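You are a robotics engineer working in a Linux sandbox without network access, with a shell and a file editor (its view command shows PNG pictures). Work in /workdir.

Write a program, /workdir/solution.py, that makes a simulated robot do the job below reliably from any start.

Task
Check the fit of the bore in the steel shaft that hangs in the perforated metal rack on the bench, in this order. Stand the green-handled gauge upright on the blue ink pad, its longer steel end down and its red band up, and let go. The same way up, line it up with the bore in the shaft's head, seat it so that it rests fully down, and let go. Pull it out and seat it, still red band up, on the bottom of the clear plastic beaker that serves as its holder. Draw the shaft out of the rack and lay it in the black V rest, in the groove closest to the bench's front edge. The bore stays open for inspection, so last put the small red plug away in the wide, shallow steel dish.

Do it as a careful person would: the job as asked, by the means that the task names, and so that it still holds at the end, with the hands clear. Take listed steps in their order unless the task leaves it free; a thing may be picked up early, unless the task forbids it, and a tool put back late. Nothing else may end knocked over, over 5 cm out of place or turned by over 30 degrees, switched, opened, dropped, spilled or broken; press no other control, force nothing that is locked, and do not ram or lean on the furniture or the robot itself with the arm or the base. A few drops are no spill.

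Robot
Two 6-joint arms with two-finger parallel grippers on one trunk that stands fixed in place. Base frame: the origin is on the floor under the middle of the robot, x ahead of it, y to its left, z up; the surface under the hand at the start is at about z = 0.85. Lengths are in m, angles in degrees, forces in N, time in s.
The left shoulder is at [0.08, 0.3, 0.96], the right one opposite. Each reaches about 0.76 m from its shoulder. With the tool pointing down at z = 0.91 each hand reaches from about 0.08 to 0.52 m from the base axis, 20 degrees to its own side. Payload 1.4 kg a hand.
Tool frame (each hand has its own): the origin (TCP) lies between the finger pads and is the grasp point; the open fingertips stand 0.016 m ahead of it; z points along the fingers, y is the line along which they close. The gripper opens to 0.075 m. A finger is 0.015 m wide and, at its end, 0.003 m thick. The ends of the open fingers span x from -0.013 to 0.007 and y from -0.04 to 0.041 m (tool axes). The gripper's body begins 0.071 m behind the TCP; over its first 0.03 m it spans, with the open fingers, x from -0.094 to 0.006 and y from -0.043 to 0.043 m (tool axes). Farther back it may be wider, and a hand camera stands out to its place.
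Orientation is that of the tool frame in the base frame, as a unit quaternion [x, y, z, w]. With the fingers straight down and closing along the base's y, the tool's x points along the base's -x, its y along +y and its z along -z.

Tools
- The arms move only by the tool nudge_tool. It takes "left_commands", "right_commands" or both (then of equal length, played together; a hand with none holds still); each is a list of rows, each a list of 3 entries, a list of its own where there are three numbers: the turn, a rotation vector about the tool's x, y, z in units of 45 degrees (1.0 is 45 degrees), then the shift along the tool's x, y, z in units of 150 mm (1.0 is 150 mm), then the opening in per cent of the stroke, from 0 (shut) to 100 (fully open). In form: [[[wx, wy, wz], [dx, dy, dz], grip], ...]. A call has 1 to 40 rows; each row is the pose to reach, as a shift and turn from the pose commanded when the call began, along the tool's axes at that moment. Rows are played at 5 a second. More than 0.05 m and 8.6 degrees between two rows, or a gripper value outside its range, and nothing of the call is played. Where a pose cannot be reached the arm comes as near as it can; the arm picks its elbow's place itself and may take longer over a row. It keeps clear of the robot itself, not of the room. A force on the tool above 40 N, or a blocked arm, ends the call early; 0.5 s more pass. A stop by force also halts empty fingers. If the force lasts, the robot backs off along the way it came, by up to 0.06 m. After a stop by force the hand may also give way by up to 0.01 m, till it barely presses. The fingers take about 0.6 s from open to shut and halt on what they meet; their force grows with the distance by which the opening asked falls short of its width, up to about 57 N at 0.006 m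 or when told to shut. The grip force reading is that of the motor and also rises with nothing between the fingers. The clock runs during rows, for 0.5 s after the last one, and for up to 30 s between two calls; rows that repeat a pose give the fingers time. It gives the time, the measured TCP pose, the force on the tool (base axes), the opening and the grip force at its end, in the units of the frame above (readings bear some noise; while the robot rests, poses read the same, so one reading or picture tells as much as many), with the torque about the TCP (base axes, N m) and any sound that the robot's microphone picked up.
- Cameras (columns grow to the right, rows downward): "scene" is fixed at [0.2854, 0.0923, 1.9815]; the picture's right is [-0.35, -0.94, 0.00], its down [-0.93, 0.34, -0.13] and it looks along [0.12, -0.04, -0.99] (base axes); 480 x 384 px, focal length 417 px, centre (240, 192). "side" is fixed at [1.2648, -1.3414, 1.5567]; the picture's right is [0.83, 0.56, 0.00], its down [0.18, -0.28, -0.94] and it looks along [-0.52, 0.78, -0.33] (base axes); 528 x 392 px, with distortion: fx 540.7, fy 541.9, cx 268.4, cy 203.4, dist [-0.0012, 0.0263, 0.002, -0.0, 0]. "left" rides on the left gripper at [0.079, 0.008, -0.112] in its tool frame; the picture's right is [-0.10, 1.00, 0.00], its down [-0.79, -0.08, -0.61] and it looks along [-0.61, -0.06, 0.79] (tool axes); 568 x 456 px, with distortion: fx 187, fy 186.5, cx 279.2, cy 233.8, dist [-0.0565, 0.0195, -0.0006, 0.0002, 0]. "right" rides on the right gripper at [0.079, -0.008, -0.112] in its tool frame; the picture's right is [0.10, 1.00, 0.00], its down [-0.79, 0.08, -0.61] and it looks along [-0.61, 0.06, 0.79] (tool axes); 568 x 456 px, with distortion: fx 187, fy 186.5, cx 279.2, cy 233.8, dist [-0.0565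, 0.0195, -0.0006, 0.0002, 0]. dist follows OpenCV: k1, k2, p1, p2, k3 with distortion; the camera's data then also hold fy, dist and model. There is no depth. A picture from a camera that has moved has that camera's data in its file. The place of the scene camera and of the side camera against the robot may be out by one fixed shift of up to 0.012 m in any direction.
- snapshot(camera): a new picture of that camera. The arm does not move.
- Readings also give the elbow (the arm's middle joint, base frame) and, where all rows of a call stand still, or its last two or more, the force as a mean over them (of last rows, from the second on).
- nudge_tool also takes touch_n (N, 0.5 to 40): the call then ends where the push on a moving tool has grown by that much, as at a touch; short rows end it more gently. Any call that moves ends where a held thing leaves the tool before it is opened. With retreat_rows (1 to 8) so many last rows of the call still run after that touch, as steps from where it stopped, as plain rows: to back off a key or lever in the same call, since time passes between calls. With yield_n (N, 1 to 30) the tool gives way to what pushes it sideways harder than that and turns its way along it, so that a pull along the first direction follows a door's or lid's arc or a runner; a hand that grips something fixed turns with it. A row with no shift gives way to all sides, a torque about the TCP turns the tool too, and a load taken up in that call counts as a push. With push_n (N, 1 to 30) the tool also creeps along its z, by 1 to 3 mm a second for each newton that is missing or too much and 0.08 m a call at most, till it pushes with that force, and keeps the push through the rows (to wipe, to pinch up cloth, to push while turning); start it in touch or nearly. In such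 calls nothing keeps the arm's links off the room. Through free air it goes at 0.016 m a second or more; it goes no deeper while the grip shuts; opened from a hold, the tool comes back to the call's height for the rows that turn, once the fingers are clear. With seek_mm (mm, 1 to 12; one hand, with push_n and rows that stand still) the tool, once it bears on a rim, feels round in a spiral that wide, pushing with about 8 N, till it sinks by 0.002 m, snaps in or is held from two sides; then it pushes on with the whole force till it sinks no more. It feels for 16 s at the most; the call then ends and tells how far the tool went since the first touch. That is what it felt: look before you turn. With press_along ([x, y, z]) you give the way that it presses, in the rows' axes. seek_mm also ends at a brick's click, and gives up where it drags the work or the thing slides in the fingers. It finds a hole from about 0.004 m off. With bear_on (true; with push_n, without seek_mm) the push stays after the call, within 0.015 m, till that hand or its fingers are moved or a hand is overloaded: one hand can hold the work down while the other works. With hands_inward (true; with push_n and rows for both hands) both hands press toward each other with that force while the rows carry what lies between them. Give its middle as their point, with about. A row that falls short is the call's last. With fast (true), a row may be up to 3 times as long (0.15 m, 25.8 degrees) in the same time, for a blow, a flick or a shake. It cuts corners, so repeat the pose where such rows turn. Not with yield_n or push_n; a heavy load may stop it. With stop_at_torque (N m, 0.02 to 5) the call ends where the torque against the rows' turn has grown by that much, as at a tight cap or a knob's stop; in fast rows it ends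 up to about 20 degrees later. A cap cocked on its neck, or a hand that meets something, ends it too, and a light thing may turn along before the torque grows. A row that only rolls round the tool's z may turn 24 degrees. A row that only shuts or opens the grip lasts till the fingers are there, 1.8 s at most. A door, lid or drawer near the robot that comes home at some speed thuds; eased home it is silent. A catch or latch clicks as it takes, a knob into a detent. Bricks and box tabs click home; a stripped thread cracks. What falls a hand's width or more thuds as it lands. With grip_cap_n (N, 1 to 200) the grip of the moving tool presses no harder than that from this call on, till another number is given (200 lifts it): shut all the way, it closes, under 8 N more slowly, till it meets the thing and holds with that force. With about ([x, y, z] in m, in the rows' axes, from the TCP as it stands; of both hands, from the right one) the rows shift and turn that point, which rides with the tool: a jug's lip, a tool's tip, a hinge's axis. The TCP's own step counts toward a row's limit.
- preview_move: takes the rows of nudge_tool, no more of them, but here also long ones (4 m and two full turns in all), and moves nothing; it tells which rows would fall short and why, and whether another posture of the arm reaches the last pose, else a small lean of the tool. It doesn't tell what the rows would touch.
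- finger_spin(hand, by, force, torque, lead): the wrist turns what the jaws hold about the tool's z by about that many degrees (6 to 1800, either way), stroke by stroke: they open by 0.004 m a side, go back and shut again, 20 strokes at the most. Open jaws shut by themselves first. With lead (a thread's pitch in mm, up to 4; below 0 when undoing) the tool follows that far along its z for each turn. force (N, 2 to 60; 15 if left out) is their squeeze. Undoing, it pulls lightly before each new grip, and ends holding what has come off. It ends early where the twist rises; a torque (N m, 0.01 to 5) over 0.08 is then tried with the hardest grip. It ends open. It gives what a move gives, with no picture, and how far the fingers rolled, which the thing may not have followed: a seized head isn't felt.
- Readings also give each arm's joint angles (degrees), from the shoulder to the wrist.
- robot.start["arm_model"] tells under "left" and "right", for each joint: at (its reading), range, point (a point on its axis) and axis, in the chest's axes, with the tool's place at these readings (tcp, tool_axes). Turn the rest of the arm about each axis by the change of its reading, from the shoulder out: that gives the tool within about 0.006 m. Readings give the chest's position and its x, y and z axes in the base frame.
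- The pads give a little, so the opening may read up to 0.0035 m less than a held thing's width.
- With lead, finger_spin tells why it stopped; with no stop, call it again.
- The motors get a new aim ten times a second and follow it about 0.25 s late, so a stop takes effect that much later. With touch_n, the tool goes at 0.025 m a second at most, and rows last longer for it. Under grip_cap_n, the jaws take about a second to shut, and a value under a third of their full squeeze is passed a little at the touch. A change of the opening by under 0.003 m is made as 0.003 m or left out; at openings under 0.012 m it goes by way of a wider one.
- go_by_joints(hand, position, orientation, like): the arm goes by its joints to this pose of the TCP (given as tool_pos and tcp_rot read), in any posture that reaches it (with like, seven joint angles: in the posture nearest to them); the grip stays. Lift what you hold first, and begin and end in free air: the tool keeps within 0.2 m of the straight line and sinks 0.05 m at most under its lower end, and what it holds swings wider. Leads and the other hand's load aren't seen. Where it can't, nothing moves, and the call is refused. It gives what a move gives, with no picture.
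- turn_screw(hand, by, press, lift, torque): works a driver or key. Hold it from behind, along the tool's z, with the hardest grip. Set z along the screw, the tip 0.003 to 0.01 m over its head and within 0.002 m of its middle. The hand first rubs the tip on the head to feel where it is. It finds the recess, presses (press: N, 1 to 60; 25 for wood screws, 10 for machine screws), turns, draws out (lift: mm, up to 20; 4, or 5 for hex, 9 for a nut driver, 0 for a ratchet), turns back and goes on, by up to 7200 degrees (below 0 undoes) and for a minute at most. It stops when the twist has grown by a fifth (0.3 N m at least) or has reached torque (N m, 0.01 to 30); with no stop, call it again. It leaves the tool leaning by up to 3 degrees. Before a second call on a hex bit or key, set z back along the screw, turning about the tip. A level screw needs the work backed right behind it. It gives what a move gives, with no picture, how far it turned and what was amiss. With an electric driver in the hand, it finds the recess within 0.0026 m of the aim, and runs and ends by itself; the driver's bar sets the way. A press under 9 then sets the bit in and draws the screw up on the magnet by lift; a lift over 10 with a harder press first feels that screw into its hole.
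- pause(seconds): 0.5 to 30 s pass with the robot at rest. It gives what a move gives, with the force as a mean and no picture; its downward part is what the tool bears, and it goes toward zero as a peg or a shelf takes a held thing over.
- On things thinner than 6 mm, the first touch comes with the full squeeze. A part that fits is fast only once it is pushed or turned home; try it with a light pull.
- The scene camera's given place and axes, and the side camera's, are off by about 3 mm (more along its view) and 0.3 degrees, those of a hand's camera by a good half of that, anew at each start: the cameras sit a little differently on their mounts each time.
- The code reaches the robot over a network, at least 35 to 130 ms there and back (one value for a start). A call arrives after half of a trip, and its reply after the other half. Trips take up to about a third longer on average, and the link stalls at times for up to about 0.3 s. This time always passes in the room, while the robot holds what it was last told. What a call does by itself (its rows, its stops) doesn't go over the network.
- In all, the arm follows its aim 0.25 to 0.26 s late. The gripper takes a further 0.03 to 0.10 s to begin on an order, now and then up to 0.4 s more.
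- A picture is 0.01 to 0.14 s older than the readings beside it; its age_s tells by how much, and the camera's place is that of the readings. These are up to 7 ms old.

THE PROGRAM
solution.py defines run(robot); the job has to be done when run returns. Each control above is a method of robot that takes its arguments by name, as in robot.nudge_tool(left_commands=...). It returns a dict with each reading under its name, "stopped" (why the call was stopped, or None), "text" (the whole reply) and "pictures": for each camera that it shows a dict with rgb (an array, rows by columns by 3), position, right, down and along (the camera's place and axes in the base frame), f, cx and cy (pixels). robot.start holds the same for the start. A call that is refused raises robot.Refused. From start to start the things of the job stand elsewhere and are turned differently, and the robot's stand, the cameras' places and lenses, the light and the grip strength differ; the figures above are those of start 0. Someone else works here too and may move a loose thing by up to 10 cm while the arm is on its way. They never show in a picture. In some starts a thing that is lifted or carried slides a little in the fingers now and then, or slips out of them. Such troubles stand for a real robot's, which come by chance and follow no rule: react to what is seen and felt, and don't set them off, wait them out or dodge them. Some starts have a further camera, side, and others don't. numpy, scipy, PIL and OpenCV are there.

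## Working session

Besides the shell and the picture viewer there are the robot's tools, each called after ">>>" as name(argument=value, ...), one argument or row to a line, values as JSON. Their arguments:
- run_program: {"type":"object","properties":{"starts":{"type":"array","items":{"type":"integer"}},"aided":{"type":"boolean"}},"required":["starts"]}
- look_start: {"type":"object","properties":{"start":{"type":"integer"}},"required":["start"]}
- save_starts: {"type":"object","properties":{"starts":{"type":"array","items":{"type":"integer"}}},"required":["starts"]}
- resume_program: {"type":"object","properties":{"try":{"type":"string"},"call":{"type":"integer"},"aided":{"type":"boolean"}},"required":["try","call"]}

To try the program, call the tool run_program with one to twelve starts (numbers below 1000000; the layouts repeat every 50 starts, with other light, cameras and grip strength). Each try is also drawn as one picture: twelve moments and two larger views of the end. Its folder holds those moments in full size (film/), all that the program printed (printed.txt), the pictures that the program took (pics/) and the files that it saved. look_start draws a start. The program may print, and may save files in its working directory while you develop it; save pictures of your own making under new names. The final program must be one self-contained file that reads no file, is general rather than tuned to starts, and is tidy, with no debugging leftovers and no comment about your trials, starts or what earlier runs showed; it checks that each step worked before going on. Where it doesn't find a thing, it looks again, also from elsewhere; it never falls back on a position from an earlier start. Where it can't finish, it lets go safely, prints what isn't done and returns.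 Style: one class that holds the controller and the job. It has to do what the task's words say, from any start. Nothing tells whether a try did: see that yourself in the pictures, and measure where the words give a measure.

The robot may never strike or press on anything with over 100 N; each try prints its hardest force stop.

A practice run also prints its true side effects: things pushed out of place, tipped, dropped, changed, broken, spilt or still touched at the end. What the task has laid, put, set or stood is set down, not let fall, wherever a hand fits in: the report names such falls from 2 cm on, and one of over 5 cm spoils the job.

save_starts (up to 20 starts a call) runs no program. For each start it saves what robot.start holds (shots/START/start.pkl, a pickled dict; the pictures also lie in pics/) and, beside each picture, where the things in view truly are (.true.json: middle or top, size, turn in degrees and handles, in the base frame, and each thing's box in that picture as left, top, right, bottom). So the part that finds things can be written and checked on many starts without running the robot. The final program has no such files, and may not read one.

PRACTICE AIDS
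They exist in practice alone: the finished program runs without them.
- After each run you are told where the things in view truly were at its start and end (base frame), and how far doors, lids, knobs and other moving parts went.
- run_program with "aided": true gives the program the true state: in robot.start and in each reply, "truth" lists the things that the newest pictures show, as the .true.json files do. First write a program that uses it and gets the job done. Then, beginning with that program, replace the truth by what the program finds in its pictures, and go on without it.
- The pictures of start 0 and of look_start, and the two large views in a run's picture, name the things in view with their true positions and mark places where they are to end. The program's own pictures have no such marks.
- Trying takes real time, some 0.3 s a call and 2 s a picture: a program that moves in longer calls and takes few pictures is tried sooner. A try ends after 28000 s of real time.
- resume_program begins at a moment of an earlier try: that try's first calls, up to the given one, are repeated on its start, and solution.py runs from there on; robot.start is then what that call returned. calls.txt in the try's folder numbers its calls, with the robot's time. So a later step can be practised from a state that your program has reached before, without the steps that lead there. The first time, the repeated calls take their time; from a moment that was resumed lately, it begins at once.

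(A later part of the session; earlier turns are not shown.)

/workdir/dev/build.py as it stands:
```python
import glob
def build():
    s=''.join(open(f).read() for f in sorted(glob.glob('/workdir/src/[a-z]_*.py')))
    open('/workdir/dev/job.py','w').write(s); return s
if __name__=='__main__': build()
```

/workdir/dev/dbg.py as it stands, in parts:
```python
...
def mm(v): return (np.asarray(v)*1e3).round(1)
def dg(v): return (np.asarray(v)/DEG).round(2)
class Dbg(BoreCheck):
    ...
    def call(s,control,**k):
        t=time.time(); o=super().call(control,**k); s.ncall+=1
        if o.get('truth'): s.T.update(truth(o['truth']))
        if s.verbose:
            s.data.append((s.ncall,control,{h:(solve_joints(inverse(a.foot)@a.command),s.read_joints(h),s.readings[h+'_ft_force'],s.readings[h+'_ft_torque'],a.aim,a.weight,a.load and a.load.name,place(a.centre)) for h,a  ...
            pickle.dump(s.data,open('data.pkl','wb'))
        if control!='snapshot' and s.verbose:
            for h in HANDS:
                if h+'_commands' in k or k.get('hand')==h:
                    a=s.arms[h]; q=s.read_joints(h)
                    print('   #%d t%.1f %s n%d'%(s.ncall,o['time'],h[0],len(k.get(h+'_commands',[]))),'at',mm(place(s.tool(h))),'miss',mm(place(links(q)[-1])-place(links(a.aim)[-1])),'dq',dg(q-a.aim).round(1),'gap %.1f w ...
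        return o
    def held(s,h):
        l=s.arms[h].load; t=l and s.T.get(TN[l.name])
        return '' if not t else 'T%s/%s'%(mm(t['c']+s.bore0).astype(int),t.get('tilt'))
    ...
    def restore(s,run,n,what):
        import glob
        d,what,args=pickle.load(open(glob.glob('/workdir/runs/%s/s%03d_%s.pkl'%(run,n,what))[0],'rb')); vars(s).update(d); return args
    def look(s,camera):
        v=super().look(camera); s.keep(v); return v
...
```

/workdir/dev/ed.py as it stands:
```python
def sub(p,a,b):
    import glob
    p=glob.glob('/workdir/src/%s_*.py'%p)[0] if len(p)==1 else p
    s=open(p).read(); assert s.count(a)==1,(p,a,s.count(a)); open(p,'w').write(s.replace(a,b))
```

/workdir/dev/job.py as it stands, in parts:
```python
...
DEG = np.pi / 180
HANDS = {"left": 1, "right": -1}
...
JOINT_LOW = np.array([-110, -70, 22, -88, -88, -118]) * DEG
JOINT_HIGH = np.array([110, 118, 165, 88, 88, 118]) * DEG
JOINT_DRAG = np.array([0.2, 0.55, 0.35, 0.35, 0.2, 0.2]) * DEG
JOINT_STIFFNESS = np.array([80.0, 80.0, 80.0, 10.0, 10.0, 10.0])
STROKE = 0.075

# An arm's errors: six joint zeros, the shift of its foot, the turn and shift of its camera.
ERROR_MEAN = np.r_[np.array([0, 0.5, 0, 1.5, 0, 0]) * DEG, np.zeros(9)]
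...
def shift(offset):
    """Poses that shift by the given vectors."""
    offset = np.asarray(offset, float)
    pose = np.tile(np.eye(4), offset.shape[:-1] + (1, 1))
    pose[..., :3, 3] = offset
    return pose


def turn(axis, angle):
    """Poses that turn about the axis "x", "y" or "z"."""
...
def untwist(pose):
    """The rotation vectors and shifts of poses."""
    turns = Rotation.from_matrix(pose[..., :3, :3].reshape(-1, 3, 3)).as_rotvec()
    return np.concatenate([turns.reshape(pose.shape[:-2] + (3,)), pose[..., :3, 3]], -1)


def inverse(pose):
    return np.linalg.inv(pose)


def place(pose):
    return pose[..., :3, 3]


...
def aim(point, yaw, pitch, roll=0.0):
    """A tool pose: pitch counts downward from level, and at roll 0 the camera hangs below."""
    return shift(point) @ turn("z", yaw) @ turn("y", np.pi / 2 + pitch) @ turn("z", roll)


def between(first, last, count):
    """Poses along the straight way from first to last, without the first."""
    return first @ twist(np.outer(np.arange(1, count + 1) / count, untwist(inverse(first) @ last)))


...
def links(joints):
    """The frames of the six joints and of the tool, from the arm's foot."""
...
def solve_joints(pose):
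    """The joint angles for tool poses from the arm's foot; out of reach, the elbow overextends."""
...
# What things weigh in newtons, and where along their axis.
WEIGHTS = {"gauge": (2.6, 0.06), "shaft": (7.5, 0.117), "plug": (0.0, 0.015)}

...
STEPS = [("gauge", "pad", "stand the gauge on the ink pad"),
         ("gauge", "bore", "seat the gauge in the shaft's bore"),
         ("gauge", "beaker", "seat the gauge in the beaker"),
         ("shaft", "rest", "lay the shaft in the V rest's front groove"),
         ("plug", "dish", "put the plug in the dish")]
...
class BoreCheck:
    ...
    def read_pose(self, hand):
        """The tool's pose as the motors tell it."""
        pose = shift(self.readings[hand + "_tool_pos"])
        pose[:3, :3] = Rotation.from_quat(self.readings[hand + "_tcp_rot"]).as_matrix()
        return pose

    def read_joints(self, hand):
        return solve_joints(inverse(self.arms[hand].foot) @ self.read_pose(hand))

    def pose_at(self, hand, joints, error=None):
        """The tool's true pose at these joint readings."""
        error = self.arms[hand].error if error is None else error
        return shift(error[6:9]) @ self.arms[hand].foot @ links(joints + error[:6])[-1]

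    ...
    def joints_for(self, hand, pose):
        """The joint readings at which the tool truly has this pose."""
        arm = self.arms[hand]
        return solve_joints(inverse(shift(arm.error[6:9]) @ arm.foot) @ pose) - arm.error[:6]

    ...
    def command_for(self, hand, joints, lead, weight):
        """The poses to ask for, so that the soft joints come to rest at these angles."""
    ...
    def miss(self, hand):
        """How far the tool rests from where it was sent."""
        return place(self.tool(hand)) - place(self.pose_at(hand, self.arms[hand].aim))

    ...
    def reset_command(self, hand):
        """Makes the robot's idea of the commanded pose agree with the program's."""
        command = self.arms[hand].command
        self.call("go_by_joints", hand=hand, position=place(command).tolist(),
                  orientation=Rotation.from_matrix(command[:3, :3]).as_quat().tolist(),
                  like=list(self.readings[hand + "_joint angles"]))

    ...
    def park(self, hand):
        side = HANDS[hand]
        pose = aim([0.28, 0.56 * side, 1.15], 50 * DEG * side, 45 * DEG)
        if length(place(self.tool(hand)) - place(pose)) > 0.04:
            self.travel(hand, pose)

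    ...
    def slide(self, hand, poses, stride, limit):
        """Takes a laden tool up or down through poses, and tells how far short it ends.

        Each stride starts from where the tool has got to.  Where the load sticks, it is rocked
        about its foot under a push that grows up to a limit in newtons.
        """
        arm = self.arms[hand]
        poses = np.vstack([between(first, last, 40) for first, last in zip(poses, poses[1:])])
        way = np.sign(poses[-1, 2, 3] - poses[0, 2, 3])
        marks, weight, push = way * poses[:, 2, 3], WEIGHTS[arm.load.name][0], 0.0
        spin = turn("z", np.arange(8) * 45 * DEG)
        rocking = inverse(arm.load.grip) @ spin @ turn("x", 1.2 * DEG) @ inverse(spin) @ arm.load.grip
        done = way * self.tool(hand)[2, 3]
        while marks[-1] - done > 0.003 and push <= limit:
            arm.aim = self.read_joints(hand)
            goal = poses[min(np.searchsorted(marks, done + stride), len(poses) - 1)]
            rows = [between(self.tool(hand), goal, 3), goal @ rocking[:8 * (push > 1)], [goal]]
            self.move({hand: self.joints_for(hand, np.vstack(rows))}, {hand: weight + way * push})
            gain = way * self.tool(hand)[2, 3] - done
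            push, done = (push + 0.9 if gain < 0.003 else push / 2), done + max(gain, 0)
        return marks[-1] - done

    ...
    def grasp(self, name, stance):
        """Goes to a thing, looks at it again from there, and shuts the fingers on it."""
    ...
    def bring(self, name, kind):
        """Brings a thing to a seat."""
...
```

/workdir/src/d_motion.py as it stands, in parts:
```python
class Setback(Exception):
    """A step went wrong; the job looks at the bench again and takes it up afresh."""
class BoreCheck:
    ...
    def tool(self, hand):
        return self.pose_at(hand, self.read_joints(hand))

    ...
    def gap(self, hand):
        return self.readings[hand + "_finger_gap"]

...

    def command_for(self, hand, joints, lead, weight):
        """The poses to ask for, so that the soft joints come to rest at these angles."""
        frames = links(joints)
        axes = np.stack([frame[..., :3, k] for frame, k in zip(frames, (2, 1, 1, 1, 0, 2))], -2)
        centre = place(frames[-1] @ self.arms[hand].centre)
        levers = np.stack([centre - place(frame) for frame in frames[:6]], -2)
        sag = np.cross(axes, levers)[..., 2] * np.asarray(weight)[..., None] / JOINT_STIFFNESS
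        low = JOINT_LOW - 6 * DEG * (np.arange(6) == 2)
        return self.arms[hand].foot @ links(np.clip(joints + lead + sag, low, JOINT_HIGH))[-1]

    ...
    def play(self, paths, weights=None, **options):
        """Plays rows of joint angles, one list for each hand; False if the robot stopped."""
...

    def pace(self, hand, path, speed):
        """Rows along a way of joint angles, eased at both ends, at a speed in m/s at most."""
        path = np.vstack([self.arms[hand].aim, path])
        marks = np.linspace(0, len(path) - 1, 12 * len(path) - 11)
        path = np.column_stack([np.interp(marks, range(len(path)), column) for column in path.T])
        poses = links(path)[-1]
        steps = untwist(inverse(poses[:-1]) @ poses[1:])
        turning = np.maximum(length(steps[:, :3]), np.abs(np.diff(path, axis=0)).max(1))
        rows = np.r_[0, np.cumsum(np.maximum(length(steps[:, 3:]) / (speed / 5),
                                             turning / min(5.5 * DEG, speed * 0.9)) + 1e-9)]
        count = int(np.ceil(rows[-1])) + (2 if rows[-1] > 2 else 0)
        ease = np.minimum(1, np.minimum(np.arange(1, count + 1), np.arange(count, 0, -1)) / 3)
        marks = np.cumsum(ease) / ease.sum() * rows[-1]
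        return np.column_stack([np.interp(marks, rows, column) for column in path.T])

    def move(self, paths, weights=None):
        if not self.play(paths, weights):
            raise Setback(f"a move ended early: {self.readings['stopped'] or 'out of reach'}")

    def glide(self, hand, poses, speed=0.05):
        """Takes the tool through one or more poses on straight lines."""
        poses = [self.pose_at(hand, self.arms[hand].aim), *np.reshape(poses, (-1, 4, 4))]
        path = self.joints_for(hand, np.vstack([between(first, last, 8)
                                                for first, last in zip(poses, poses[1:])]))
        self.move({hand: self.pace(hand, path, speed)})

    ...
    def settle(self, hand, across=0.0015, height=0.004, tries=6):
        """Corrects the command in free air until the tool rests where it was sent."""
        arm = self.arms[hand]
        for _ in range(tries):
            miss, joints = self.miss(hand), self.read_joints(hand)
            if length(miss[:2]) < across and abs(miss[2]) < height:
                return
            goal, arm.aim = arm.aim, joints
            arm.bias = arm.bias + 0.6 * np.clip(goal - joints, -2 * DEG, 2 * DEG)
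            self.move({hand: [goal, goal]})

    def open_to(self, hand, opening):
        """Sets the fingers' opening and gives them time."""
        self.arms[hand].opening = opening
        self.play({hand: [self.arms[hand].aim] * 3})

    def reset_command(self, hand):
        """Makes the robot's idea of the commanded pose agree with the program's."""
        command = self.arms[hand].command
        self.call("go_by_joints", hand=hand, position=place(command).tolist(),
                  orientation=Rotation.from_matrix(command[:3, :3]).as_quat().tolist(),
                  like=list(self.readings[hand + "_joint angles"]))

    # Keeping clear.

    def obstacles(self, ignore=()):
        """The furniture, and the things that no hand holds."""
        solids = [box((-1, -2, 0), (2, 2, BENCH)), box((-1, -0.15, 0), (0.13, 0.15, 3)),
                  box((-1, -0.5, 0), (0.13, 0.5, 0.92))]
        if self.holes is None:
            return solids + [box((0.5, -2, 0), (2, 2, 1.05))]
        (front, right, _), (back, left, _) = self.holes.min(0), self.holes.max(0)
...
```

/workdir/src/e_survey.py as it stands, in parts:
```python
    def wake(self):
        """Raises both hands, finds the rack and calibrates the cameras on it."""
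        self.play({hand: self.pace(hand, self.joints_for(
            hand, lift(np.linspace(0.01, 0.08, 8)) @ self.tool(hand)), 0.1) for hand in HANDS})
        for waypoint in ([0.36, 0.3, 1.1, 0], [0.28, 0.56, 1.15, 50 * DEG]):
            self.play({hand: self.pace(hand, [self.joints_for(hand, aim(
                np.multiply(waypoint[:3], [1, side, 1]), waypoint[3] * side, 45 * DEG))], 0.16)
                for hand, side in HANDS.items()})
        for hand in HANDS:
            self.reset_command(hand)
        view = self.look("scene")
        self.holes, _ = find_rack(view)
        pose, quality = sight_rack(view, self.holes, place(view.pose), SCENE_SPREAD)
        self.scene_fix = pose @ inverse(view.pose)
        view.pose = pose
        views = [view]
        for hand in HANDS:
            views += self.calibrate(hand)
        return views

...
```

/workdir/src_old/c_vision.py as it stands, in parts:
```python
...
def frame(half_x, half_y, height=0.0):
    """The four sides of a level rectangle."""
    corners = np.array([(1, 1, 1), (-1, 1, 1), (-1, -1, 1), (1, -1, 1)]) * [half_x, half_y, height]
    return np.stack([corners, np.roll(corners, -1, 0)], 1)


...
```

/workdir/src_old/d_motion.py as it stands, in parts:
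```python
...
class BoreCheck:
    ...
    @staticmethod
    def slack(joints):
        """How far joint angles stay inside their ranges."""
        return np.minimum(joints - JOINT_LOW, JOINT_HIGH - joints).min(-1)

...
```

```bash
cd /workdir; grep -A1 "stopped in" runs/021_start21/log.txt | grep -v "^--" | sed 's/  */ /g; s/\[ /[/g; s/ \]/]/g; s/(left hand): the arm was blocked; the commanded pose is now the measured one//; s/miss.*gap//' | cut -c1-130 | paste - - | cut -c1-150
```

```text
 #127 t261.0 l n3 at [436.6 93.2 1085.6]  43.0 w8.5 T[602 23 948]/0 stopped in row 3  	== back BLOCKED err0 [-3.3 -3.8 -11.] askq [-0.2 1. -0.9] 
 #130 t267.0 l n3 at [433.6 95.2 1075.4]  43.2 w8.5 T[602 23 948]/0 stopped in row 3  	== down 4 BLOCKED err0 [-3.5 -3.9 -12.3] askq [-0.1 1. -0.9] 
 #132 t271.9 l n15 at [434.1 94.6 1078.]  43.2 w8.5 T[602 23 948]/0 stopped in row 15  	== recover BLOCKED err0 [-2. -2.1 -7.9] askq [-6. -6.4 -23.8] 
 #138 t281.1 l n3 at [431.7 94.2 1084.2]  43.2 w8.5 T[602 23 948]/0 stopped in row 3  	== in 4 BLOCKED err0 [-3.6 -3.2 -12.6] askq [-0.8 0.6 0.1] 
 #146 t292.9 l n4 at [434.6 94.5 1087.7]  43.2 w8.5 T[602 23 948]/0 stopped in row 4  	== back BLOCKED err0 [-2.8 -3.9 -11.4] askq [-0.6 4. -3.4] 
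 #149 t299.1 l n4 at [433.4 95.2 1068.9]  43.2 w8.5 T[602 23 948]/0 stopped in row 4  	== down 15 BLOCKED err0 [-3.4 -4.2 -12.] askq [-0.4 3.8 -3.4] 
 #163 t318.7 l n7 at [434.6 94. 1086.5]  43.0 w8.5 T[602 23 948]/0 stopped in row 7  	== back BLOCKED err0 [-2.2 -3.7 -11.4] askq [-2.9 14.2 -11.4] 
 #166 t325.6 l n7 at [433. 94.3 1044.]  43.2 w8.5 T[602 23 948]/0 stopped in row 7  	== down 50 BLOCKED err0 [-3.3 -3.9 -12.3] askq [-0.8 12. -11.3] 
 #168 t330.4 l n15 at [435.2 96.7 1081.8]  43.0 w8.5 T[602 23 948]/0 stopped in row 15  	== recover BLOCKED err0 [-1.1 -0.8 -4.8] askq [-4.8 -16.5 -12
 #170 t335.3 l n15 at [433.7 96.6 1076.2]  43.0 w8.5 T[602 23 948]/0 stopped in row 15  	== recover BLOCKED err0 [-1.4 -2. -6.3] askq [-5.4 -6.4 -22.9
 #181 t353.5 l n6 at [435.2 93.7 1086.7]  43.0 w8.5 T[602 23 948]/0 stopped in row 6  	== back BLOCKED err0 [-2. -4.1 -12.2] askq [-1.7 1.5 -0.2] 
 #188 t369.2 l n13 at [428.8 96.6 1032.7]  43.0 w8.5 T[602 23 948]/0 stopped in row 13  	== down 50 rest BLOCKED err0 [-2.5 -3.9 -11.4] askq [-0.8 12.
 #192 t379.1 l n7 at [434. 94.9 1082.5]  43.0 w8.5 T[602 23 948]/0 stopped in row 7  	== back BLOCKED err0 [-2.3 -3.8 -11.4] askq [-2.9 14.2 -11.4] 
 #194 t384.1 l n15 at [433.5 96.7 1078.7]  43.0 w8.5 T[602 23 948]/0 stopped in row 15  	== recover BLOCKED err0 [-1.5 -1.8 -6.8] askq [-6.1 -4.9 -24.
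 #197 t391.5 l n7 at [430.3 97.9 1034.1]  43.0 w8.5 T[602 23 948]/0 stopped in row 7  	== down touch BLOCKED err0 [-3.5 -3.6 -12.8] askq [-0.8 12. -11
 #199 t396.4 l n15 at [434. 96.6 1081.6]  43.0 w8.5 T[602 23 948]/0 stopped in row 15  	== recover BLOCKED err0 [-0.5 -0.1 -1.4] askq [-5. -17.2 -13.2
 #202 t403.2 l n7 at [429.8 97.3 1032.]  43.0 w8.5 T[602 23 948]/0 stopped in row 7  	== down fast BLOCKED err0 [-3.3 -4.1 -12.4] askq [-0.8 12. -11.3
 #204 t408.1 l n15 at [433.4 95.9 1078.1]  43.0 w8.5 T[602 23 948]/0 stopped in row 15  	== recover BLOCKED err0 [-0.4 0. -0.7] askq [-5.3 -17.1 -13.5
 #209 t417.8 l n7 at [429. 97.9 1032.2]  43.2 w8.5 T[602 23 948]/0 stopped in row 7  	== down yield BLOCKED err0 [-2.5 -4.2 -11.4] askq [-0.8 12. -11.
```

```bash
cd /workdir; cat > solution.py <<'EOF'
import sys,os; sys.path.insert(0,'/workdir/dev')
from dbg import *
import traceback
def run(robot):
    J=Dbg(robot); name,stance=J.restore('014_start21',116,'take'); h='left'; a=J.arms[h]; W=8.5
    def gj(tag,q,w=W):
        P=J.command_for(h,q,0*q,w); c0=a.command; a.command=P; a.aim=q; a.weight=w; p0=J.read_pose(h); t0=J.readings['time']; j0=J.read_joints(h)
        J.reset_command(h); o=J.readings; S=lambda p: solve_joints(inverse(a.foot)@p)
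        print('==',tag,o['stopped'] or 'ok','askq',dg(S(P)-S(c0)).round(1),'dq',dg(J.read_joints(h)-q).round(1),'moved',mm(place(J.read_pose(h))-place(p0)).round(0),'miss',mm(J.miss(h)).round(0),'dt %.1f'%(o['time']-t0))
    try:
        J.park('right'); J.grasp(name,stance); q0=a.aim.copy(); B=[J.pose_at(h,q0)]
        V=lambda *x: J.joints_for(h,shift(np.array(x,float)/1000)@B[0])
        for w in (-4,-8,-8,0,4,8,8.5,8.5): gj('w%g'%w,q0,w)
        print(J.readings['text'])
        for z in (10,20,40,60,90,120,150,165): gj('up %d'%z,V(0,0,z))
        gj('away',V(-150,60,165)); B[0]=J.pose_at(h,a.aim)
        for v in [(0,0,-4),(0,0,-8),(0,0,-15),(0,0,-30),(0,0,-50),(0,0,-46),(0,0,-40),(0,0,-30),(0,0,0),(-4,0,0),(-15,0,0),(-50,0,0),(0,0,0),(0,-10,0),(0,-100,0),(0,100,0),(0,0,0)]: gj(str(v),V(*v))
        q=a.aim.copy()
        for r in (10,45,90,0): gj('roll %d'%r,q+np.r_[0,0,0,0,0,r*DEG])
        for r in (20,45,0): gj('q5 %d'%r,q+np.r_[0,0,0,0,r*DEG,0])
        for r in (20,45,0): gj('q4 %d'%r,q+np.r_[0,0,0,r*DEG,0,0])
        J.look('left')
    except Exception: print(traceback.format_exc())
EOF
```

```text
(no output)
```

>>> resume_program(
  try="014_start21",
  call=116,
)

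```text
start 21: the program ran to its end; ended at 284 s after 50 calls; force stops 0; side effects: bench shaft is still touched; picture: runs/022_start21/film.png
truly, at the start (base frame, m): green plug gauge middle [0.397, -0.02, 0.863], turned -90.0 degrees; ink pad top [0.396, -0.201, 0.864], turned 94.0 degrees; shaft bore at A4 top [0.6, 0.032, 0.999], turned -90.0 degrees; beaker top [0.511, -0.166, 0.854], turned -31.0 degrees; steel shaft middle [0.6, 0.032, 0.948], turned -16.0 degrees; black V rest front groove top [0.56, -0.3, 0.868], turned -90.0 degrees; red bore plug middle [0.412, 0.03, 0.867], turned -166.0 degrees; steel parts dish middle [0.439, 0.178, 0.871], turned 177.0 degrees; ink pad middle [0.36, -0.203, 0.858], turned 94.0 degrees; plastic beaker middle [0.511, -0.166, 0.893], turned -31.0 degrees; right bench drawer middle [0.433, -0.429, 0.74], slid to 0.0 (shut 0.0, open 0.34); leak tester start button middle [0.56, 0.528, 0.886], slid to -0.0 (shut 0.0, open 0.004); leak tester power switch middle [0.557, 0.577, 0.879], turned to 0.0 degrees (shut 0.0, open 90.0); route card middle [0.61, -0.65, 0.85], turned -86.0 degrees
truly, at the end (base frame, m): green plug gauge middle [0.518, -0.163, 0.922], turned -179.0 degrees; ink pad top [0.396, -0.201, 0.864], turned 94.0 degrees; shaft bore at A4 top [0.46, 0.087, 1.159], turned -93.0 degrees; beaker top [0.511, -0.166, 0.854], turned -31.0 degrees; steel shaft middle [0.471, 0.081, 1.11], turned -18.0 degrees; black V rest front groove top [0.56, -0.3, 0.868], turned -90.0 degrees; red bore plug middle [0.412, 0.03, 0.867], turned -166.0 degrees; steel parts dish middle [0.439, 0.178, 0.871], turned 177.0 degrees; plastic beaker middle [0.511, -0.166, 0.892], turned -31.0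 degrees; clamp wedge bolt middle [0.77, 0.39, 1.138], slid to 0.0 (shut 0.0, open 0.072); ink pad middle [0.36, -0.203, 0.858], turned 94.0 degrees
truly, parts that move: right bench drawer slides from 0 (shut) to 340 (open) mm: 0 at the start, 0 to 0 on the way, 0 at the end; leak tester start button slides from 0 (shut) to 4 (open) mm: -0 at the start, -0 to -0 on the way, -0 at the end; leak tester power switch turns from 0 (shut) to 90 (open) degrees: 0 at the start, 0 to 0 on the way, 0 at the end; laser marker door turns from 0 (shut) to 115 (open) degrees: 0 at the start, 0 to 0 on the way, 0 at the end; clamp wedge bolt slides from 0 (shut) to 72 (open) mm: 0 at the start, 0 to 0 on the way, 0 at the end
```

```bash
cd /workdir; grep "==\|Error\|Setback\|Refused" runs/022_start21/log.txt | sed 's/  */ /g; s/\[ /[/g; s/ \]/]/g' | cut -c1-150; grep -A24 "^time" runs/022_start21/log.txt | tail -6
```

```text
== w-4 ok askq [0.2 1.1 1.7 4.8 0.2 -0.1] dq [0.2 -0. 0.1 0.3 0.3 0.4] moved [0. 1. -1.] miss [-0. 1. -1.] dt 0.8
== w-8 ok askq [0. 1.7 1.3 5.1 -0. -0.] dq [0. -0. 0.2 0.5 0.2 0.4] moved [-1. -1. -2.] miss [-1. 0. -3.] dt 0.8
== w-8 ok askq [0. 0. 0. 0. 0. 0.] dq [-0. -0. 0.2 0.5 0. 0.3] moved [0. 0. 0.] miss [-1. 0. -3.] dt 0.7
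== w0 ok askq [0. -3.4 -2.6 -10.2 0.1 0.] dq [0.1 -0.1 0.2 -0. 0.2 0.1] moved [1. 1. 3.] miss [-0. 1. 0.] dt 0.9
== w4 ok askq [0. -1.7 -1.3 -5.1 0. 0.] dq [0.2 -0.2 0.2 -0.2 0.1 0.1] moved [0. 0. 2.] miss [0. 2. 2.] dt 0.7
== w8 ok askq [-0. -1.7 -1.3 -5.1 0. 0.] dq [0.2 -0.4 0.2 -0.4 0.1 -0.] moved [0. -0. 2.] miss [0. 1. 4.] dt 0.8
== w8.5 ok askq [-0. -0.2 -0.2 -0.6 0. 0.] dq [0. -0.4 0.3 -0.6 -0.2 -0.] moved [-0. -0. 0.] miss [0. 1. 4.] dt 0.8
== w8.5 ok askq [0. 0. 0. 0. 0. 0.] dq [0. -0.3 0.3 -0.6 -0.2 -0.] moved [0. 0. -0.] miss [0. 1. 4.] dt 0.7
== up 10 ok askq [0. -0.7 -1.3 2. 0. 0.] dq [0.1 0.4 0.8 -1.2 0. -0.] moved [0. 0. 0.] miss [0. 1. -6.] dt 0.8
== up 20 ok askq [-0. -0.6 -1.4 2. -0. -0.] dq [0.1 1. 1. -0.7 -0.1 -0.] moved [-1. 0. 1.] miss [-0. 1. -15.] dt 0.8
== up 40 ok askq [0. -1. -3.2 4.2 0. -0.] dq [0.1 1.4 1.1 -0.1 -0.1 -0.] moved [0. 0. 12.] miss [0. 1. -23.] dt 0.8
== up 60 ok askq [-0. -0.7 -3.6 4.3 -0. 0.] dq [0.1 1.5 0.7 0. -0.1 0.] moved [2. -0. 22.] miss [2. 1. -22.] dt 0.7
== up 90 ok askq [0. -0.5 -6.2 6.6 0. -0.] dq [0.2 1.5 1. -0.2 -0. 0.] moved [1. 0. 29.] miss [3. 1. -23.] dt 0.9
== up 120 ok askq [-0. 0.4 -7.4 7. -0. -0.] dq [0.2 1. 1. -0.3 0. 0.1] moved [0. -0. 35.] miss [3. 1. -17.] dt 0.8
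== up 150 ok askq [-0. 1.5 -9.1 7.6 -0. 0.] dq [0.3 -0.2 0.6 0. 0.1 -0.] moved [-3. 2. 44.] miss [-0. 3. -2.] dt 0.9
== up 165 ok askq [0. 1.3 -5.4 4.2 -0. -0.] dq [0.3 -0.8 1.2 0.2 0.2 0.1] moved [-2. 1. 15.] miss [-2. 4. -2.] dt 0.7
== away ok askq [-1.3 -36.9 44.6 -6.8 -1.3 -0.2] dq [0.2 0.2 -0.5 1.5 0.6 0.1] moved [-148. 59. -0.] miss [-1. 0. -3.] dt 1.4
== (0, 0, -4) ok askq [-0. -0.2 1.1 -0.9 0. 0.] dq [0.2 0.4 -0.5 1.8 0.5 0.1] moved [0. 0. -7.] miss [-1. 1. -6.] dt 0.8
== (0, 0, -8) ok askq [0. -0.2 1. -0.9 0. -0.] dq [0.2 0.5 -0.6 2. 0.5 0.] moved [0. -0. -5.] miss [-0. 1. -7.] dt 0.7
== (0, 0, -15) ok askq [0. -0.2 1.8 -1.6 -0. 0.] dq [0.2 0.7 -0.3 1.8 0.4 0.1] moved [1. -0. -10.] miss [0. 0. -10.] dt 0.8
== (0, 0, -30) ok askq [-0. -0.4 3.7 -3.4 -0. -0.] dq [0.1 0.9 -0.5 2.1 0.4 0.1] moved [-0. -0. -16.] miss [0. -0. -11.] dt 0.8
== (0, 0, -50) ok askq [0. -0.2 4.7 -4.5 0. 0.] dq [0. 0.8 -0.5 2. 0.1 0.1] moved [-0. 0. -19.] miss [-0. -0. -10.] dt 0.8
== (0, 0, -46) ok askq [-0. 0. -0.9 0.9 -0. 0.] dq [0. 0.7 0.4 1.1 0.1 0.1] moved [-0. 0. 0.] miss [-0. -0. -14.] dt 0.8
== (0, 0, -40) ok askq [0. 0. -1.4 1.4 0. -0.] dq [0.1 0.6 1.3 0.3 0.2 0.1] moved [-0. 0. 2.] miss [-0. 0. -17.] dt 0.7
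== (0, 0, -30) ok askq [-0. 0.2 -2.4 2.2 -0. 0.] dq [0.1 0.5 0.9 0.1 0.2 0.1] moved [1. -0. 15.] miss [0. -0. -12.] dt 0.8
== (0, 0, 0) ok askq [0. 0.9 -7.6 6.7 0. 0.] dq [0.2 -0.4 0.9 0. 0.5 0.] moved [-2. 1. 38.] miss [-2. 1. -4.] dt 0.9
== (-4, 0, 0) ok askq [-0.3 -0.8 0.6 0.1 -0.3 -0.1] dq [0.3 0.2 0.5 -0. 0.5 0.2] moved [-1. -1. -1.] miss [1. 1. -5.] dt 0.7
== (-15, 0, 0) ok askq [-1. -2. 1.7 0.4 -1. -0.2] dq [0.2 0.9 -0.3 0. 0.4 0.2] moved [-8. -2. 1.] miss [3. -1. -4.] dt 0.8
== (-50, 0, 0) ok askq [-3.6 -6.3 4.7 1.8 -3.6 -0.6] dq [-0.1 0.6 -0.5 0.5 0.2 0.2] moved [-37. -0. 3.] miss [1. -2. -2.] dt 0.8
== (0, 0, 0) ok askq [4.9 9.1 -7. -2.4 5. 0.8] dq [-0. -0.2 1.3 1.5 -0.3 0.1] moved [45. 4. -14.] miss [-4. 2. -15.] dt 0.9
== (0, -10, 0) ok askq [-1.7 0.9 -0.8 -0.2 -1.7 -0.3] dq [0.4 -0.7 1.2 1.6 0.7 0.3] moved [-1. -8. 4.] miss [-5. 4. -11.] dt 0.7
== (0, -100, 0) ok askq [-13.2 10.6 -10.3 -0.2 -13.4 -2.2] dq [-0.4 -0.4 1.4 1.5 0.4 0.2] moved [-2. -93. -2.] miss [-6. -0. -14.] dt 0.9
== (0, 100, 0) ok askq [34.4 -17. 15.3 3.4 35. 6.1] dq [-0. 0.4 -0.3 -0.2 -1.3 0.2] moved [12. 200. 14.] miss [4. 3. 0.] dt 1.2
== (0, 0, 0) ok askq [-19.6 5.5 -4.2 -3. -19.9 -3.6] dq [-0.3 -0.1 1.2 1.6 0.6 -0.2] moved [-10. -103. -16.] miss [-5. -2. -16.] dt 1.0
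== roll 10 ok askq [0. -0. -0. -0. -0.2 10.7] dq [-0.2 -0.1 1.1 1.4 -0.2 -0.] moved [6. 9. 2.] miss [-4. 0. -14.] dt 0.8
== roll 45 ok askq [-0. -0. -0. -0.4 -0.5 37.2] dq [-0.3 -0.1 0.7 1.3 -0.6 0.] moved [15. 20. 15.] miss [-2. 1. -11.] dt 1.0
== roll 90 ok askq [0. -0.1 -0.1 -0.7 -0.3 46.2] dq [-0. -0.1 0.7 0.9 0. -0.7] moved [14. 7. 32.] miss [-1. 0. -9.] dt 1.0
== roll 0 ok askq [0. 0.2 0.2 1.2 0.9 -94.1] dq [-0.1 -0.1 1.4 1. 0.3 -0.4] moved [-32. -34. -48.] miss [-4. -0. -14.] dt 1.3
== q5 20 ok askq [0. 0.1 0.1 0.6 20.7 -0.3] dq [-0.2 -0.1 1.1 0.8 0.2 -0.3] moved [-36. -46. 6.] miss [-4. -1. -11.] dt 0.9
== q5 45 ok askq [0. 0.3 0.3 2. 25.7 -0.3] dq [-0.2 -0.1 0.8 1.2 0.1 -0.1] moved [-62. -35. 12.] miss [-3. -0. -9.] dt 0.9
== q5 0 ok askq [-0. -0.3 -0.3 -2.6 -46.4 0.7] dq [-0. -0.1 0.6 1. -0.9 0.7] moved [101. 84. -11.] miss [-1. 4. -8.] dt 1.0
== q4 20 ok askq [0. 0.4 0.4 23. 0.1 -0.1] dq [0. 0. 0.3 2.7 -0.3 0.4] moved [-48. 22. -74.] miss [-7. 5. -11.] dt 0.9
== q4 45 ok askq [0. 0.6 0.6 30. 0.1 -0.1] dq [0.2 0.1 0.3 3. -0. 0.3] moved [-82. 41. -55.] miss [-11. 7. -7.] dt 1.0
== q4 0 ok askq [-0. -1. -1. -53. -0.2 0.2] dq [0.1 0. 0.3 -1.1 -0.5 -0.2] moved [134. -65. 138.] miss [2. 1. 2.] dt 1.0
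   #130 t253.5 l n0 at [ 605.    25.7 1024.2] miss [ 0.5  1.1 -5.9] dq [ 0.1  0.4  0.8 -1.2  0.  -0. ] gap 43.0 w8.5 T[602  23 948]/0  
== up 10 ok askq [ 0.  -0.7 -1.3  2.   0.   0. ] dq [ 0.1  0.4  0.8 -1.2  0.  -0. ] moved [0. 0. 0.] miss [ 0.  1. -6.] dt 0.8
   #131 t254.3 l n0 at [ 604.5   25.6 1024.9] miss [ -0.3   1.2 -15.1] dq [ 0.1  1.   1.  -0.7 -0.1 -0. ] gap 43.0 w8.5 T[602  23 948]/0  
== up 20 ok askq [-0.  -0.6 -1.4  2.  -0.  -0. ] dq [ 0.1  1.   1.  -0.7 -0.1 -0. ] moved [-1.  0.  1.] miss [ -0.   1. -15.] dt 0.8
   #132 t255.1 l n0 at [ 604.7   25.7 1036.9] miss [ -0.3   1.4 -23. ] dq [ 0.1  1.4  1.1 -0.1 -0.1 -0. ] gap 43.0 w8.5 T[602  23 948]/0  
== up 40 ok askq [ 0.  -1.  -3.2  4.2  0.  -0. ] dq [ 0.1  1.4  1.1 -0.1 -0.1 -0. ] moved [ 0.  0. 12.] miss [  0.   1. -23.] dt 0.8
```

```bash
cd /workdir/dev; cat > e1.py <<'EOF'
from ed import sub
sub('a','''JOINT_STIFFNESS = np.array([80.0, 80.0, 80.0, 10.0, 10.0, 10.0])
''','''JOINT_STIFFNESS = np.array([80.0, 80.0, 80.0, 10.0, 10.0, 10.0])
LOAD_DRAG = np.array([0.0, 0.15, 0.18, 0.07, 0.07, 0.07])
LIGHT_LOAD = 3.0
''')
sub('b','"shaft": (7.5, 0.117)','"shaft": (9.0, 0.117)')
s=open('/workdir/src/d_motion.py').read()
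i=s.index('    def command_for'); j=s.index('    def pace')
s=s[:i]+'''    def command_for(self, hand, joints, bias, drag, weight):
        """The poses to ask for, so that the soft joints come to rest at these angles.

        The drag tells, from -1 to 1, which way each joint has turned last.
        """
        frames = links(joints)
        axes = np.stack([frame[..., :3, k] for frame, k in zip(frames, (2, 1, 1, 1, 0, 2))], -2)
        centre = place(frames[-1] @ self.arms[hand].centre)
        levers = np.stack([centre - place(frame) for frame in frames[:6]], -2)
        sag = np.cross(axes, levers)[..., 2] * np.asarray(weight)[..., None] / JOINT_STIFFNESS
        lead = bias + sag + drag * (JOINT_DRAG + LOAD_DRAG * np.abs(sag))
        return self.arms[hand].foot @ links(within_range(joints + lead))[-1]

    def adopt_pose(self, hand):
        """Takes the arm's present pose as its aim."""
        arm = self.arms[hand]
        arm.aim, arm.bias, arm.drag = self.read_joints(hand), np.zeros(6), np.zeros(6)
        arm.command = self.command_for(hand, arm.aim, arm.bias, arm.drag, arm.weight)

    def call(self, control, **arguments):
        """Works one of the robot's controls; a refusal or an early stop is a setback."""
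        try:
            reply = getattr(self.robot, control)(**arguments)
        except self.robot.Refused as refusal:
            raise Setback(f"{control} was refused: {refusal}") from None
        if "left_tool_pos" in reply:
            self.readings = reply
        if reply.get("stopped") or any("out of reach" in key for key in reply):
            raise Setback(f"a move ended early: {reply.get('stopped') or 'out of reach'}")
        return reply

    def hop(self, hand, command):
        """Commands one pose outright."""
        self.arms[hand].command = command
        self.call("go_by_joints", hand=hand, position=place(command).tolist(),
                  orientation=Rotation.from_matrix(command[:3, :3]).as_quat().tolist(),
                  like=list(self.readings[hand + "_joint angles"]))

    def nudge(self, plans):
        """Commands rows of poses, and the fingers' opening, for one hand or both."""
        commands = {}
        for hand, poses in plans.items():
            arm = self.arms[hand]
            commands[hand + "_commands"] = [
                [(row[:3] / (45 * DEG)).tolist(), (row[3:] / 0.15).tolist(),
                 float(100 * arm.opening / STROKE)]
                for row in untwist(inverse(arm.command) @ poses)]
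            arm.command = poses[-1]
        self.call("nudge_tool", **commands)

    def move(self, paths, weights=None, hops=False):
        """Plays rows of joint angles, while the weight that each hand bears changes evenly.

        Rows of nudge_tool take a heavy load's sag for a blocked arm, so such a load hops.
        """
        count, plans = max(map(len, paths.values())), {}
        for hand, path in paths.items():
            arm = self.arms[hand]
            if slack(np.array(path)).min() < -3 * DEG:
                raise Setback(f"the {hand} arm can't reach")
            path = within_range(np.vstack([path] + [path[-1]] * (count - len(path))))
            biases, drags = [], []
            for step in np.diff(np.vstack([arm.aim, path]), axis=0):
                arm.drag = np.clip(arm.drag + step / (0.25 * DEG), -1, 1)
                arm.bias = arm.bias * np.exp(-np.abs(step) / (15 * DEG))
                biases.append(arm.bias)
                drags.append(arm.drag)
            loads = np.linspace(arm.weight, (weights or {}).get(hand, arm.weight), count + 1)
            plans[hand] = self.command_for(hand, path, np.array(biases), np.array(drags), loads[1:])
            arm.aim, arm.weight, hops = path[-1], loads[-1], hops or loads.max() > LIGHT_LOAD
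        if hops:
            for row, hand in itertools.product(range(count), plans):
                self.hop(hand, plans[hand][row])
        else:
            for first in range(0, count, 40):
                self.nudge({hand: poses[first:first + 40] for hand, poses in plans.items()})

'''+s[j:]
i=s.index('    def move(self, paths, weights=None):'); j=s.index('    def glide')
s=s[:i]+s[j:]
i=s.index('    def reset_command'); j=s.index('    # Keeping clear')
s=s[:i]+s[j:]
s=s.replace('''        self.play({hand: [self.arms[hand].aim] * 3})''','''        self.nudge({hand: np.array([self.arms[hand].command] * 3)})''')
s=s.replace("self.move({hand: [goal, goal]})","self.move({hand: [goal] * (2 if arm.weight < LIGHT_LOAD else 1)})")
open('/workdir/src/d_motion.py','w').write(s)
sub('a','''def slack(joints):''','''def within_range(joints):
    """Joint angles kept to their ranges; the elbow may be asked to stretch a little farther."""
    return np.clip(joints, JOINT_LOW - 6 * DEG * (np.arange(6) == 2), JOINT_HIGH)


def slack(joints):''')
s=open('/workdir/src/e_survey.py').read()
s=s.replace('self.play(','self.move(').replace('self.reset_command(hand)','self.hop(hand, self.arms[hand].command)')
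open('/workdir/src/e_survey.py','w').write(s)
sub('g','''        spin = turn("z", np.arange(8) * 45 * DEG)''','''        spin = turn("z", np.arange(6) * 60 * DEG)''')
sub('g','''            rows = [between(self.tool(hand), goal, 3), goal @ rocking[:8 * (push > 1)], [goal]]
            self.move({hand: self.joints_for(hand, np.vstack(rows))}, {hand: weight + way * push})
''','''            rows = np.vstack([goal @ rocking[:6 * (push > 1)], [goal]])
            self.move({hand: self.joints_for(hand, rows)}, {hand: weight + way * push}, hops=True)
''')
EOF
python e1.py && python build.py && grep -n "play(\|reset_command" ../src/*.py
python - <<'EOF'
from ed import sub
sub('/workdir/dev/dbg.py','''        t=time.time(); o=super().call(control,**k); s.ncall+=1
        if o.get('truth')''','''        t=time.time(); s.ncall+=1
        try: o=super().call(control,**k)
        except Setback as e:
            if 'refused' in str(e): s.ncall-=1
            print('   #%d !!'%s.ncall,control,e); raise
        if o.get('truth')''')
sub('/workdir/dev/dbg.py',"""            pickle.dump(s.data,open('data.pkl','wb'))""","""            if s.ncall%10==0: pickle.dump(s.data,open('data.pkl','wb'))""")
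sub('/workdir/dev/dbg.py',"""'gap %.1f w%.1f'%(1e3*s.gap(h),a.weight),s.held(h),o['stopped'] or '',[v for kk,v in o.items() if 'reach' in kk] or '')""","""'gap %.1f w%.1f'%(1e3*s.gap(h),a.weight),s.held(h))""")
EOF
cd ..; cat > solution.py <<'EOF'
import sys,os; sys.path.insert(0,'/workdir/dev')
from dbg import *
import traceback
def run(robot):
    J=Dbg(robot); name,stance=J.restore('014_start21',116,'take')
    try:
        for name,kind,_ in STEPS[3:]: J.bring(name,kind)
        for h in HANDS: J.park(h)
    except Exception: print(traceback.format_exc())
EOF
```

```text
(no output)
```

>>> resume_program(
  try="014_start21",
  call=116,
  aided=true,
)

```text
start 21: the program ran to its end; ended at 288 s after 48 calls; force stops 0; side effects: bench shaft is still touched; picture: runs/023_start21/film.png
truly, at the start (base frame, m): green plug gauge middle [0.397, -0.02, 0.863], turned -90.0 degrees; ink pad top [0.396, -0.201, 0.864], turned 94.0 degrees; shaft bore at A4 top [0.6, 0.032, 0.999], turned -90.0 degrees; beaker top [0.511, -0.166, 0.854], turned -31.0 degrees; steel shaft middle [0.6, 0.032, 0.948], turned -16.0 degrees; black V rest front groove top [0.56, -0.3, 0.868], turned -90.0 degrees; red bore plug middle [0.412, 0.03, 0.867], turned -166.0 degrees; steel parts dish middle [0.439, 0.178, 0.871], turned 177.0 degrees; ink pad middle [0.36, -0.203, 0.858], turned 94.0 degrees; plastic beaker middle [0.511, -0.166, 0.893], turned -31.0 degrees; right bench drawer middle [0.433, -0.429, 0.74], slid to 0.0 (shut 0.0, open 0.34); leak tester start button middle [0.56, 0.528, 0.886], slid to -0.0 (shut 0.0, open 0.004); leak tester power switch middle [0.557, 0.577, 0.879], turned to 0.0 degrees (shut 0.0, open 90.0); route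 card middle [0.61, -0.65, 0.85], turned -86.0 degrees
truly, at the end (base frame, m): green plug gauge middle [0.518, -0.163, 0.922], turned -179.0 degrees; ink pad top [0.396, -0.201, 0.864], turned 94.0 degrees; shaft bore at A4 top [0.435, 0.008, 1.145], turned -113.0 degrees; beaker top [0.511, -0.166, 0.854], turned -31.0 degrees; steel shaft middle [0.431, 0.012, 1.094], turned -39.0 degrees; black V rest front groove top [0.56, -0.3, 0.868], turned -90.0 degrees; red bore plug middle [0.412, 0.03, 0.867], turned -166.0 degrees; steel parts dish middle [0.439, 0.178, 0.871], turned 177.0 degrees; plastic beaker middle [0.511, -0.166, 0.892], turned -31.0 degrees; ink pad middle [0.36, -0.203, 0.858], turned 94.0 degrees
truly, parts that move: right bench drawer slides from 0 (shut) to 340 (open) mm: 0 at the start, 0 to 0 on the way, 0 at the end; leak tester start button slides from 0 (shut) to 4 (open) mm: -0 at the start, -0 to -0 on the way, -0 at the end; leak tester power switch turns from 0 (shut) to 90 (open) degrees: 0 at the start, 0 to 0 on the way, 0 at the end; laser marker door turns from 0 (shut) to 115 (open) degrees: 0 at the start, 0 to 0 on the way, 0 at the end; clamp wedge bolt slides from 0 (shut) to 72 (open) mm: 0 at the start, 0 to 0 on the way, 0 at the end
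```

```bash
cd /workdir; dev/lg 023_start21 'bring' 170 | cut -c1-140
```

```text
 > bring shaft rest
PLAN shaft rest l:rack g161 l 10 p 10 q5 4 q6 1 | l:air g161 l 10 p 10 q5 31 q6 7 | r:air g 93 l 0 p -0 q5 -43 q6 -2 | r:rest g 93 l 0 p 75 
 > take shaft
 #117 t239.3 r n21 at [279.9 -559.5 1149.9] miss [-0.1 0.5 -0.1] dq [0. -0.2 0.3 -0.2 -0. -0.2] gap 67.3 w0.0 
 > grasp shaft
 #118 t244.7 l n24 at [553.8 50.1 1027.5] miss [-1.5 -1.1 -1.1] dq [-0.2 -0.1 -0. 0.5 -0. -0.] gap 75.0 w0.0 
 #119 t245.7 l n2 at [555.1 51.2 1027.5] miss [-0.2 -0.1 -1.1] dq [0. 0.1 0. 0. 0.1 -0.] gap 75.0 w0.0 
 track shaft [30] True q 0.38 moved [0.9 0.6 -0.6] [0. 0.] err [1.1 0.8 -0.6] tilt 0.0 true 0
 #121 t248.4 l n10 at [602.9 26.1 1017.9] miss [-0.1 1.3 -0.5] dq [0.2 -0.1 0.4 -0.5 0.4 0.] gap 75.0 w0.0 
 #122 t249.9 l n3 at [603. 25. 1019.2] miss [-0.1 0.2 0.8] dq [0. -0.1 -0.1 0.2 0.1 0.1] gap 43.0 w0.0 
 > bear {'left': 9.0}
 #123 t250.7 l n0 at [603.2 25.2 1019.9] miss [0.1 0.4 1.5] dq [0.1 -0.1 -0. -0. 0.2 0.1] gap 43.0 w9.0 T[603 24 948]/0
 #124 t251.5 l n0 at [603.3 25.1 1020.7] miss [0.3 0.3 2.3] dq [0.1 -0.2 -0. -0.1 0.3 0.2] gap 43.0 w9.0 T[603 24 948]/0
 #125 t252.2 l n0 at [603.4 24.9 1021.4] miss [0.4 0.1 3.] dq [0. -0.2 -0.1 -0. 0.1 0.] gap 43.0 w9.0 T[603 24 948]/0
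 #126 t253.0 l n0 at [604. 25.3 1022.3] miss [1. 0.4 3.9] dq [0.1 -0.2 -0.3 0. 0.2 0.] gap 43.0 w9.0 T[603 23 948]/0
 #127 t253.8 l n0 at [604. 25. 1023.1] miss [1. 0.1 4.7] dq [0. -0.2 -0.3 -0.1 -0. 0.1] gap 43.0 w9.0 T[603 24 948]/0
 > slide left
 #128 t254.6 l n0 at [602.6 26.7 1034.1] miss [-1.7 1.9 -9.1] dq [0.1 0.3 0.2 1.2 -0.1 0.] gap 43.0 w9.0 T[600 25 958]/2
 #129 t255.3 l n0 at [603.5 26.4 1052.8] miss [-0.6 1.5 -1.8] dq [0.1 -0. -0.2 1. -0.1 0.] gap 43.0 w9.0 T[602 24 977]/1
 #130 t256.1 l n0 at [604.4 25.4 1069.2] miss [0.2 0.5 -4.1] dq [0. 0.3 -0.2 0.6 -0.1 0.] gap 43.0 w9.0 T[603 23 993]/1
 #131 t256.9 l n0 at [603.8 25.8 1085.9] miss [-0.3 0.9 -3.9] dq [0. 0.2 -0. 0.6 -0. 0.1] gap 43.0 w9.0 T[603 23 1010]/1
 #132 t257.6 l n0 at [604. 25.7 1102.2] miss [-0.1 0.8 -4.1] dq [0.1 0.2 -0. 0.6 0.1 0.] gap 43.0 w9.0 T[603 22 1026]/1
 #133 t258.4 l n0 at [603.8 26.5 1121.1] miss [-0.3 1.6 -1.7] dq [0.1 -0. -0. 0.5 0. 0.] gap 43.0 w9.0 T[603 22 1045]/1
 #134 t259.2 l n0 at [602.6 25.8 1141.7] miss [-1.5 0.9 0.1] dq [-0. -0.1 -0.4 1.1 -0.2 0.] gap 43.0 w9.0 T[602 22 1066]/1
 #135 t260.1 l n0 at [604.4 25.3 1157.2] miss [0.2 0.4 -4.8] dq [0. 0.4 -0.3 0.8 -0.1 0.1] gap 43.0 w9.0 T[604 21 1082]/1
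 #136 t260.9 l n0 at [603.8 25.5 1164.9] miss [-0.4 0.6 -6.2] dq [0. 0.2 0.2 0.7 -0.1 0.] gap 43.0 w9.0 T[603 22 1089]/1
 #137 t261.6 l n0 at [605.2 25. 1171.7] miss [1.3 0. 0.5] dq [0. 0.2 -0.1 -0.3 -0. -0.] gap 43.0 w9.0 T[606 20 1096]/0
 track shaft [31] True q 0.37 moved [14.9 -9.8 2.8] [-3. -5.15] err [7.3 -1.5 6.] tilt 6.8 true 0
PLAN shaft rest l:air g160 l 10 p 16 q5 20 q6 7 | r:air g 93 l 0 p -0 q5 -43 q6 -2 | r:rest g 93 l 0 p 75 q5 -3 q6 82 0.7s
 > hand_over shaft
 #139 t263.4 l n0 at [598.7 24. 1166.7] miss [159.1 19.9 -4.7] dq [5.5 24.2 -24. -7. -15.6 -5.5] gap 43.0 w9.0 T[599 20 1090]/1
 #140 t264.2 l n0 at [584.8 21. 1168.] miss [145.1 17.1 -3.3] dq [4.9 21.9 -21.7 -6.2 -14.7 -4.9] gap 43.0 w9.0 T[584 17 1092]/2
 #141 t265.0 l n0 at [567. 16.9 1168.7] miss [127.3 13.3 -2.5] dq [4.3 19.3 -19.2 -4.8 -12.8 -4.3] gap 43.0 w9.0 T[565 14 1093]/3
 #142 t265.8 l n0 at [548.7 13.9 1170.8] miss [109. 10.5 -0.3] dq [3.8 16.3 -16.4 -4. -10.6 -3.8] gap 43.0 w9.0 T[546 11 1095]/4
 #143 t266.5 l n0 at [529.3 11. 1170.7] miss [89.5 7.9 -0.3] dq [3.1 13.5 -13.7 -2.6 -8.8 -3.2] gap 43.0 w9.0 T[524 9 1095]/5
 #144 t267.3 l n0 at [511.1 7.7 1171.2] miss [71.3 4.9 0.3] dq [2.4 10.8 -11.1 -1.7 -7.2 -2.4] gap 43.0 w9.0 T[506 7 1095]/6
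 #145 t268.1 l n0 at [492. 5.6 1169.6] miss [52.2 3.1 -1.2] dq [1.7 8.1 -8.2 -0.9 -5.4 -1.9] gap 43.0 w9.0 T[486 6 1094]/7
 #146 t268.9 l n0 at [473.2 5.4 1169.6] miss [33.5 3.1 -1.1] dq [1.2 5. -5. -0.4 -3.5 -1.1] gap 43.0 w9.0 T[467 6 1094]/7
 #147 t269.7 l n0 at [455. 2.9 1168.2] miss [15.4 0.8 -2.5] dq [0.4 2.4 -2.3 0. -2. -0.4] gap 43.0 w9.0 T[448 4 1093]/7
 #148 t270.4 l n0 at [442.3 3.6 1164.3] miss [2.6 1.7 -6.2] dq [0.2 0.7 -0.3 0.9 -0.3 -0.] gap 43.0 w9.0 T[434 6 1089]/8
 #149 t271.2 l n0 at [437.4 3. 1167.2] miss [-2.2 1.1 -3.3] dq [-0.1 -0.1 -0. 1.1 -0. 0.3] gap 43.0 w9.0 T[430 6 1092]/8
 #150 t272.0 l n0 at [440. 1.7 1171.] miss [0.6 -0.4 0.3] dq [-0. -0. 0.2 -0.5 -0.1 -0.] gap 43.0 w9.0 T[433 3 1095]/7
 track shaft [32, 33] True q 0.31 moved [-9.2 9.3 -0.6] [1.95 4.32] err [3.3 -0.4 4.7] tilt 4.5 true 7
 > grasp shaft
 #153 t277.9 r n25 at [415.6 -51.8 1099.1] miss [1.3 -0.5 -1.7] dq [-0.1 0.3 -0. -0. -0. -0.] gap 72.3 w0.0 
 track shaft [34] True q 0.31 moved [-6.6 1.1 -6.] [0.64 1.95] err [-1.1 -1.3 -1.9] tilt 6.5 true 7
 #155 t280.6 r n9 at [430.3 -1.7 1091.9] miss [-0.7 -0.3 -4.] dq [0. 0. 0.4 0.1 0.1 -0.1] gap 72.3 w0.0 
 #156 t281.6 r n2 at [431.1 -1.6 1094.5] miss [-0. -0.2 -1.4] dq [-0.1 0.1 0.1 -0.1 -0.2 0.] gap 72.3 w0.0 
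 #157 t283.1 r n3 at [431.3 -1.3 1094.9] miss [0.2 0.1 -1.] dq [-0. 0.2 -0. -0. -0.2 0.] gap 32.4 w0.0 
 > bear {'left': 0.0, 'right': 9.0}
 #158 t283.9 l n0 at [439.6 1.9 1169.8] miss [0.2 -0.1 -0.8] dq [-0.1 -0.1 0.4 -0.4 -0.2 -0.] gap 43.0 w0.0 T[433 3 1095]/7
 #159 t284.6 r n0 at [431.5 -1.4 1095.3] miss [0.4 0. -0.6] dq [-0.1 0.2 -0.1 0.1 -0.2 0.] gap 32.4 w9.0 T[433 3 1095]/7
 #160 t285.4 l n0 at [439.8 2.1 1168.6] miss [0.3 0.1 -2.] dq [-0. 0. 0.4 -0.2 -0.2 -0.] gap 43.0 w0.0 T[433 3 1094]/7
 #161 t286.1 r n0 at [431.5 -1.1 1095.3] miss [0.4 0.3 -0.6] dq [-0. 0.2 -0.2 0.1 -0.2 0.] gap 32.4 w9.0 T[433 3 1094]/7
 #162 t286.9 l n0 at [439.8 2.5 1167.9] miss [0.3 0.5 -2.7] dq [0. 0. 0.3 0. -0.2 0.2] gap 43.0 w0.0 T[433 3 1094]/7
 #163 t287.7 r n0 at [431.6 -0.9 1096.3] miss [0.5 0.5 0.4] dq [0. 0.1 -0.3 0.2 -0.1 -0.2] gap 32.4 w9.0 T[433 3 1094]/7
 #163 !! go_by_joints go_by_joints was refused: it found no way there; nothing moved
Traceback (most recent call last):
job.Setback: go_by_joints was refused: it found no way there; nothing moved
```

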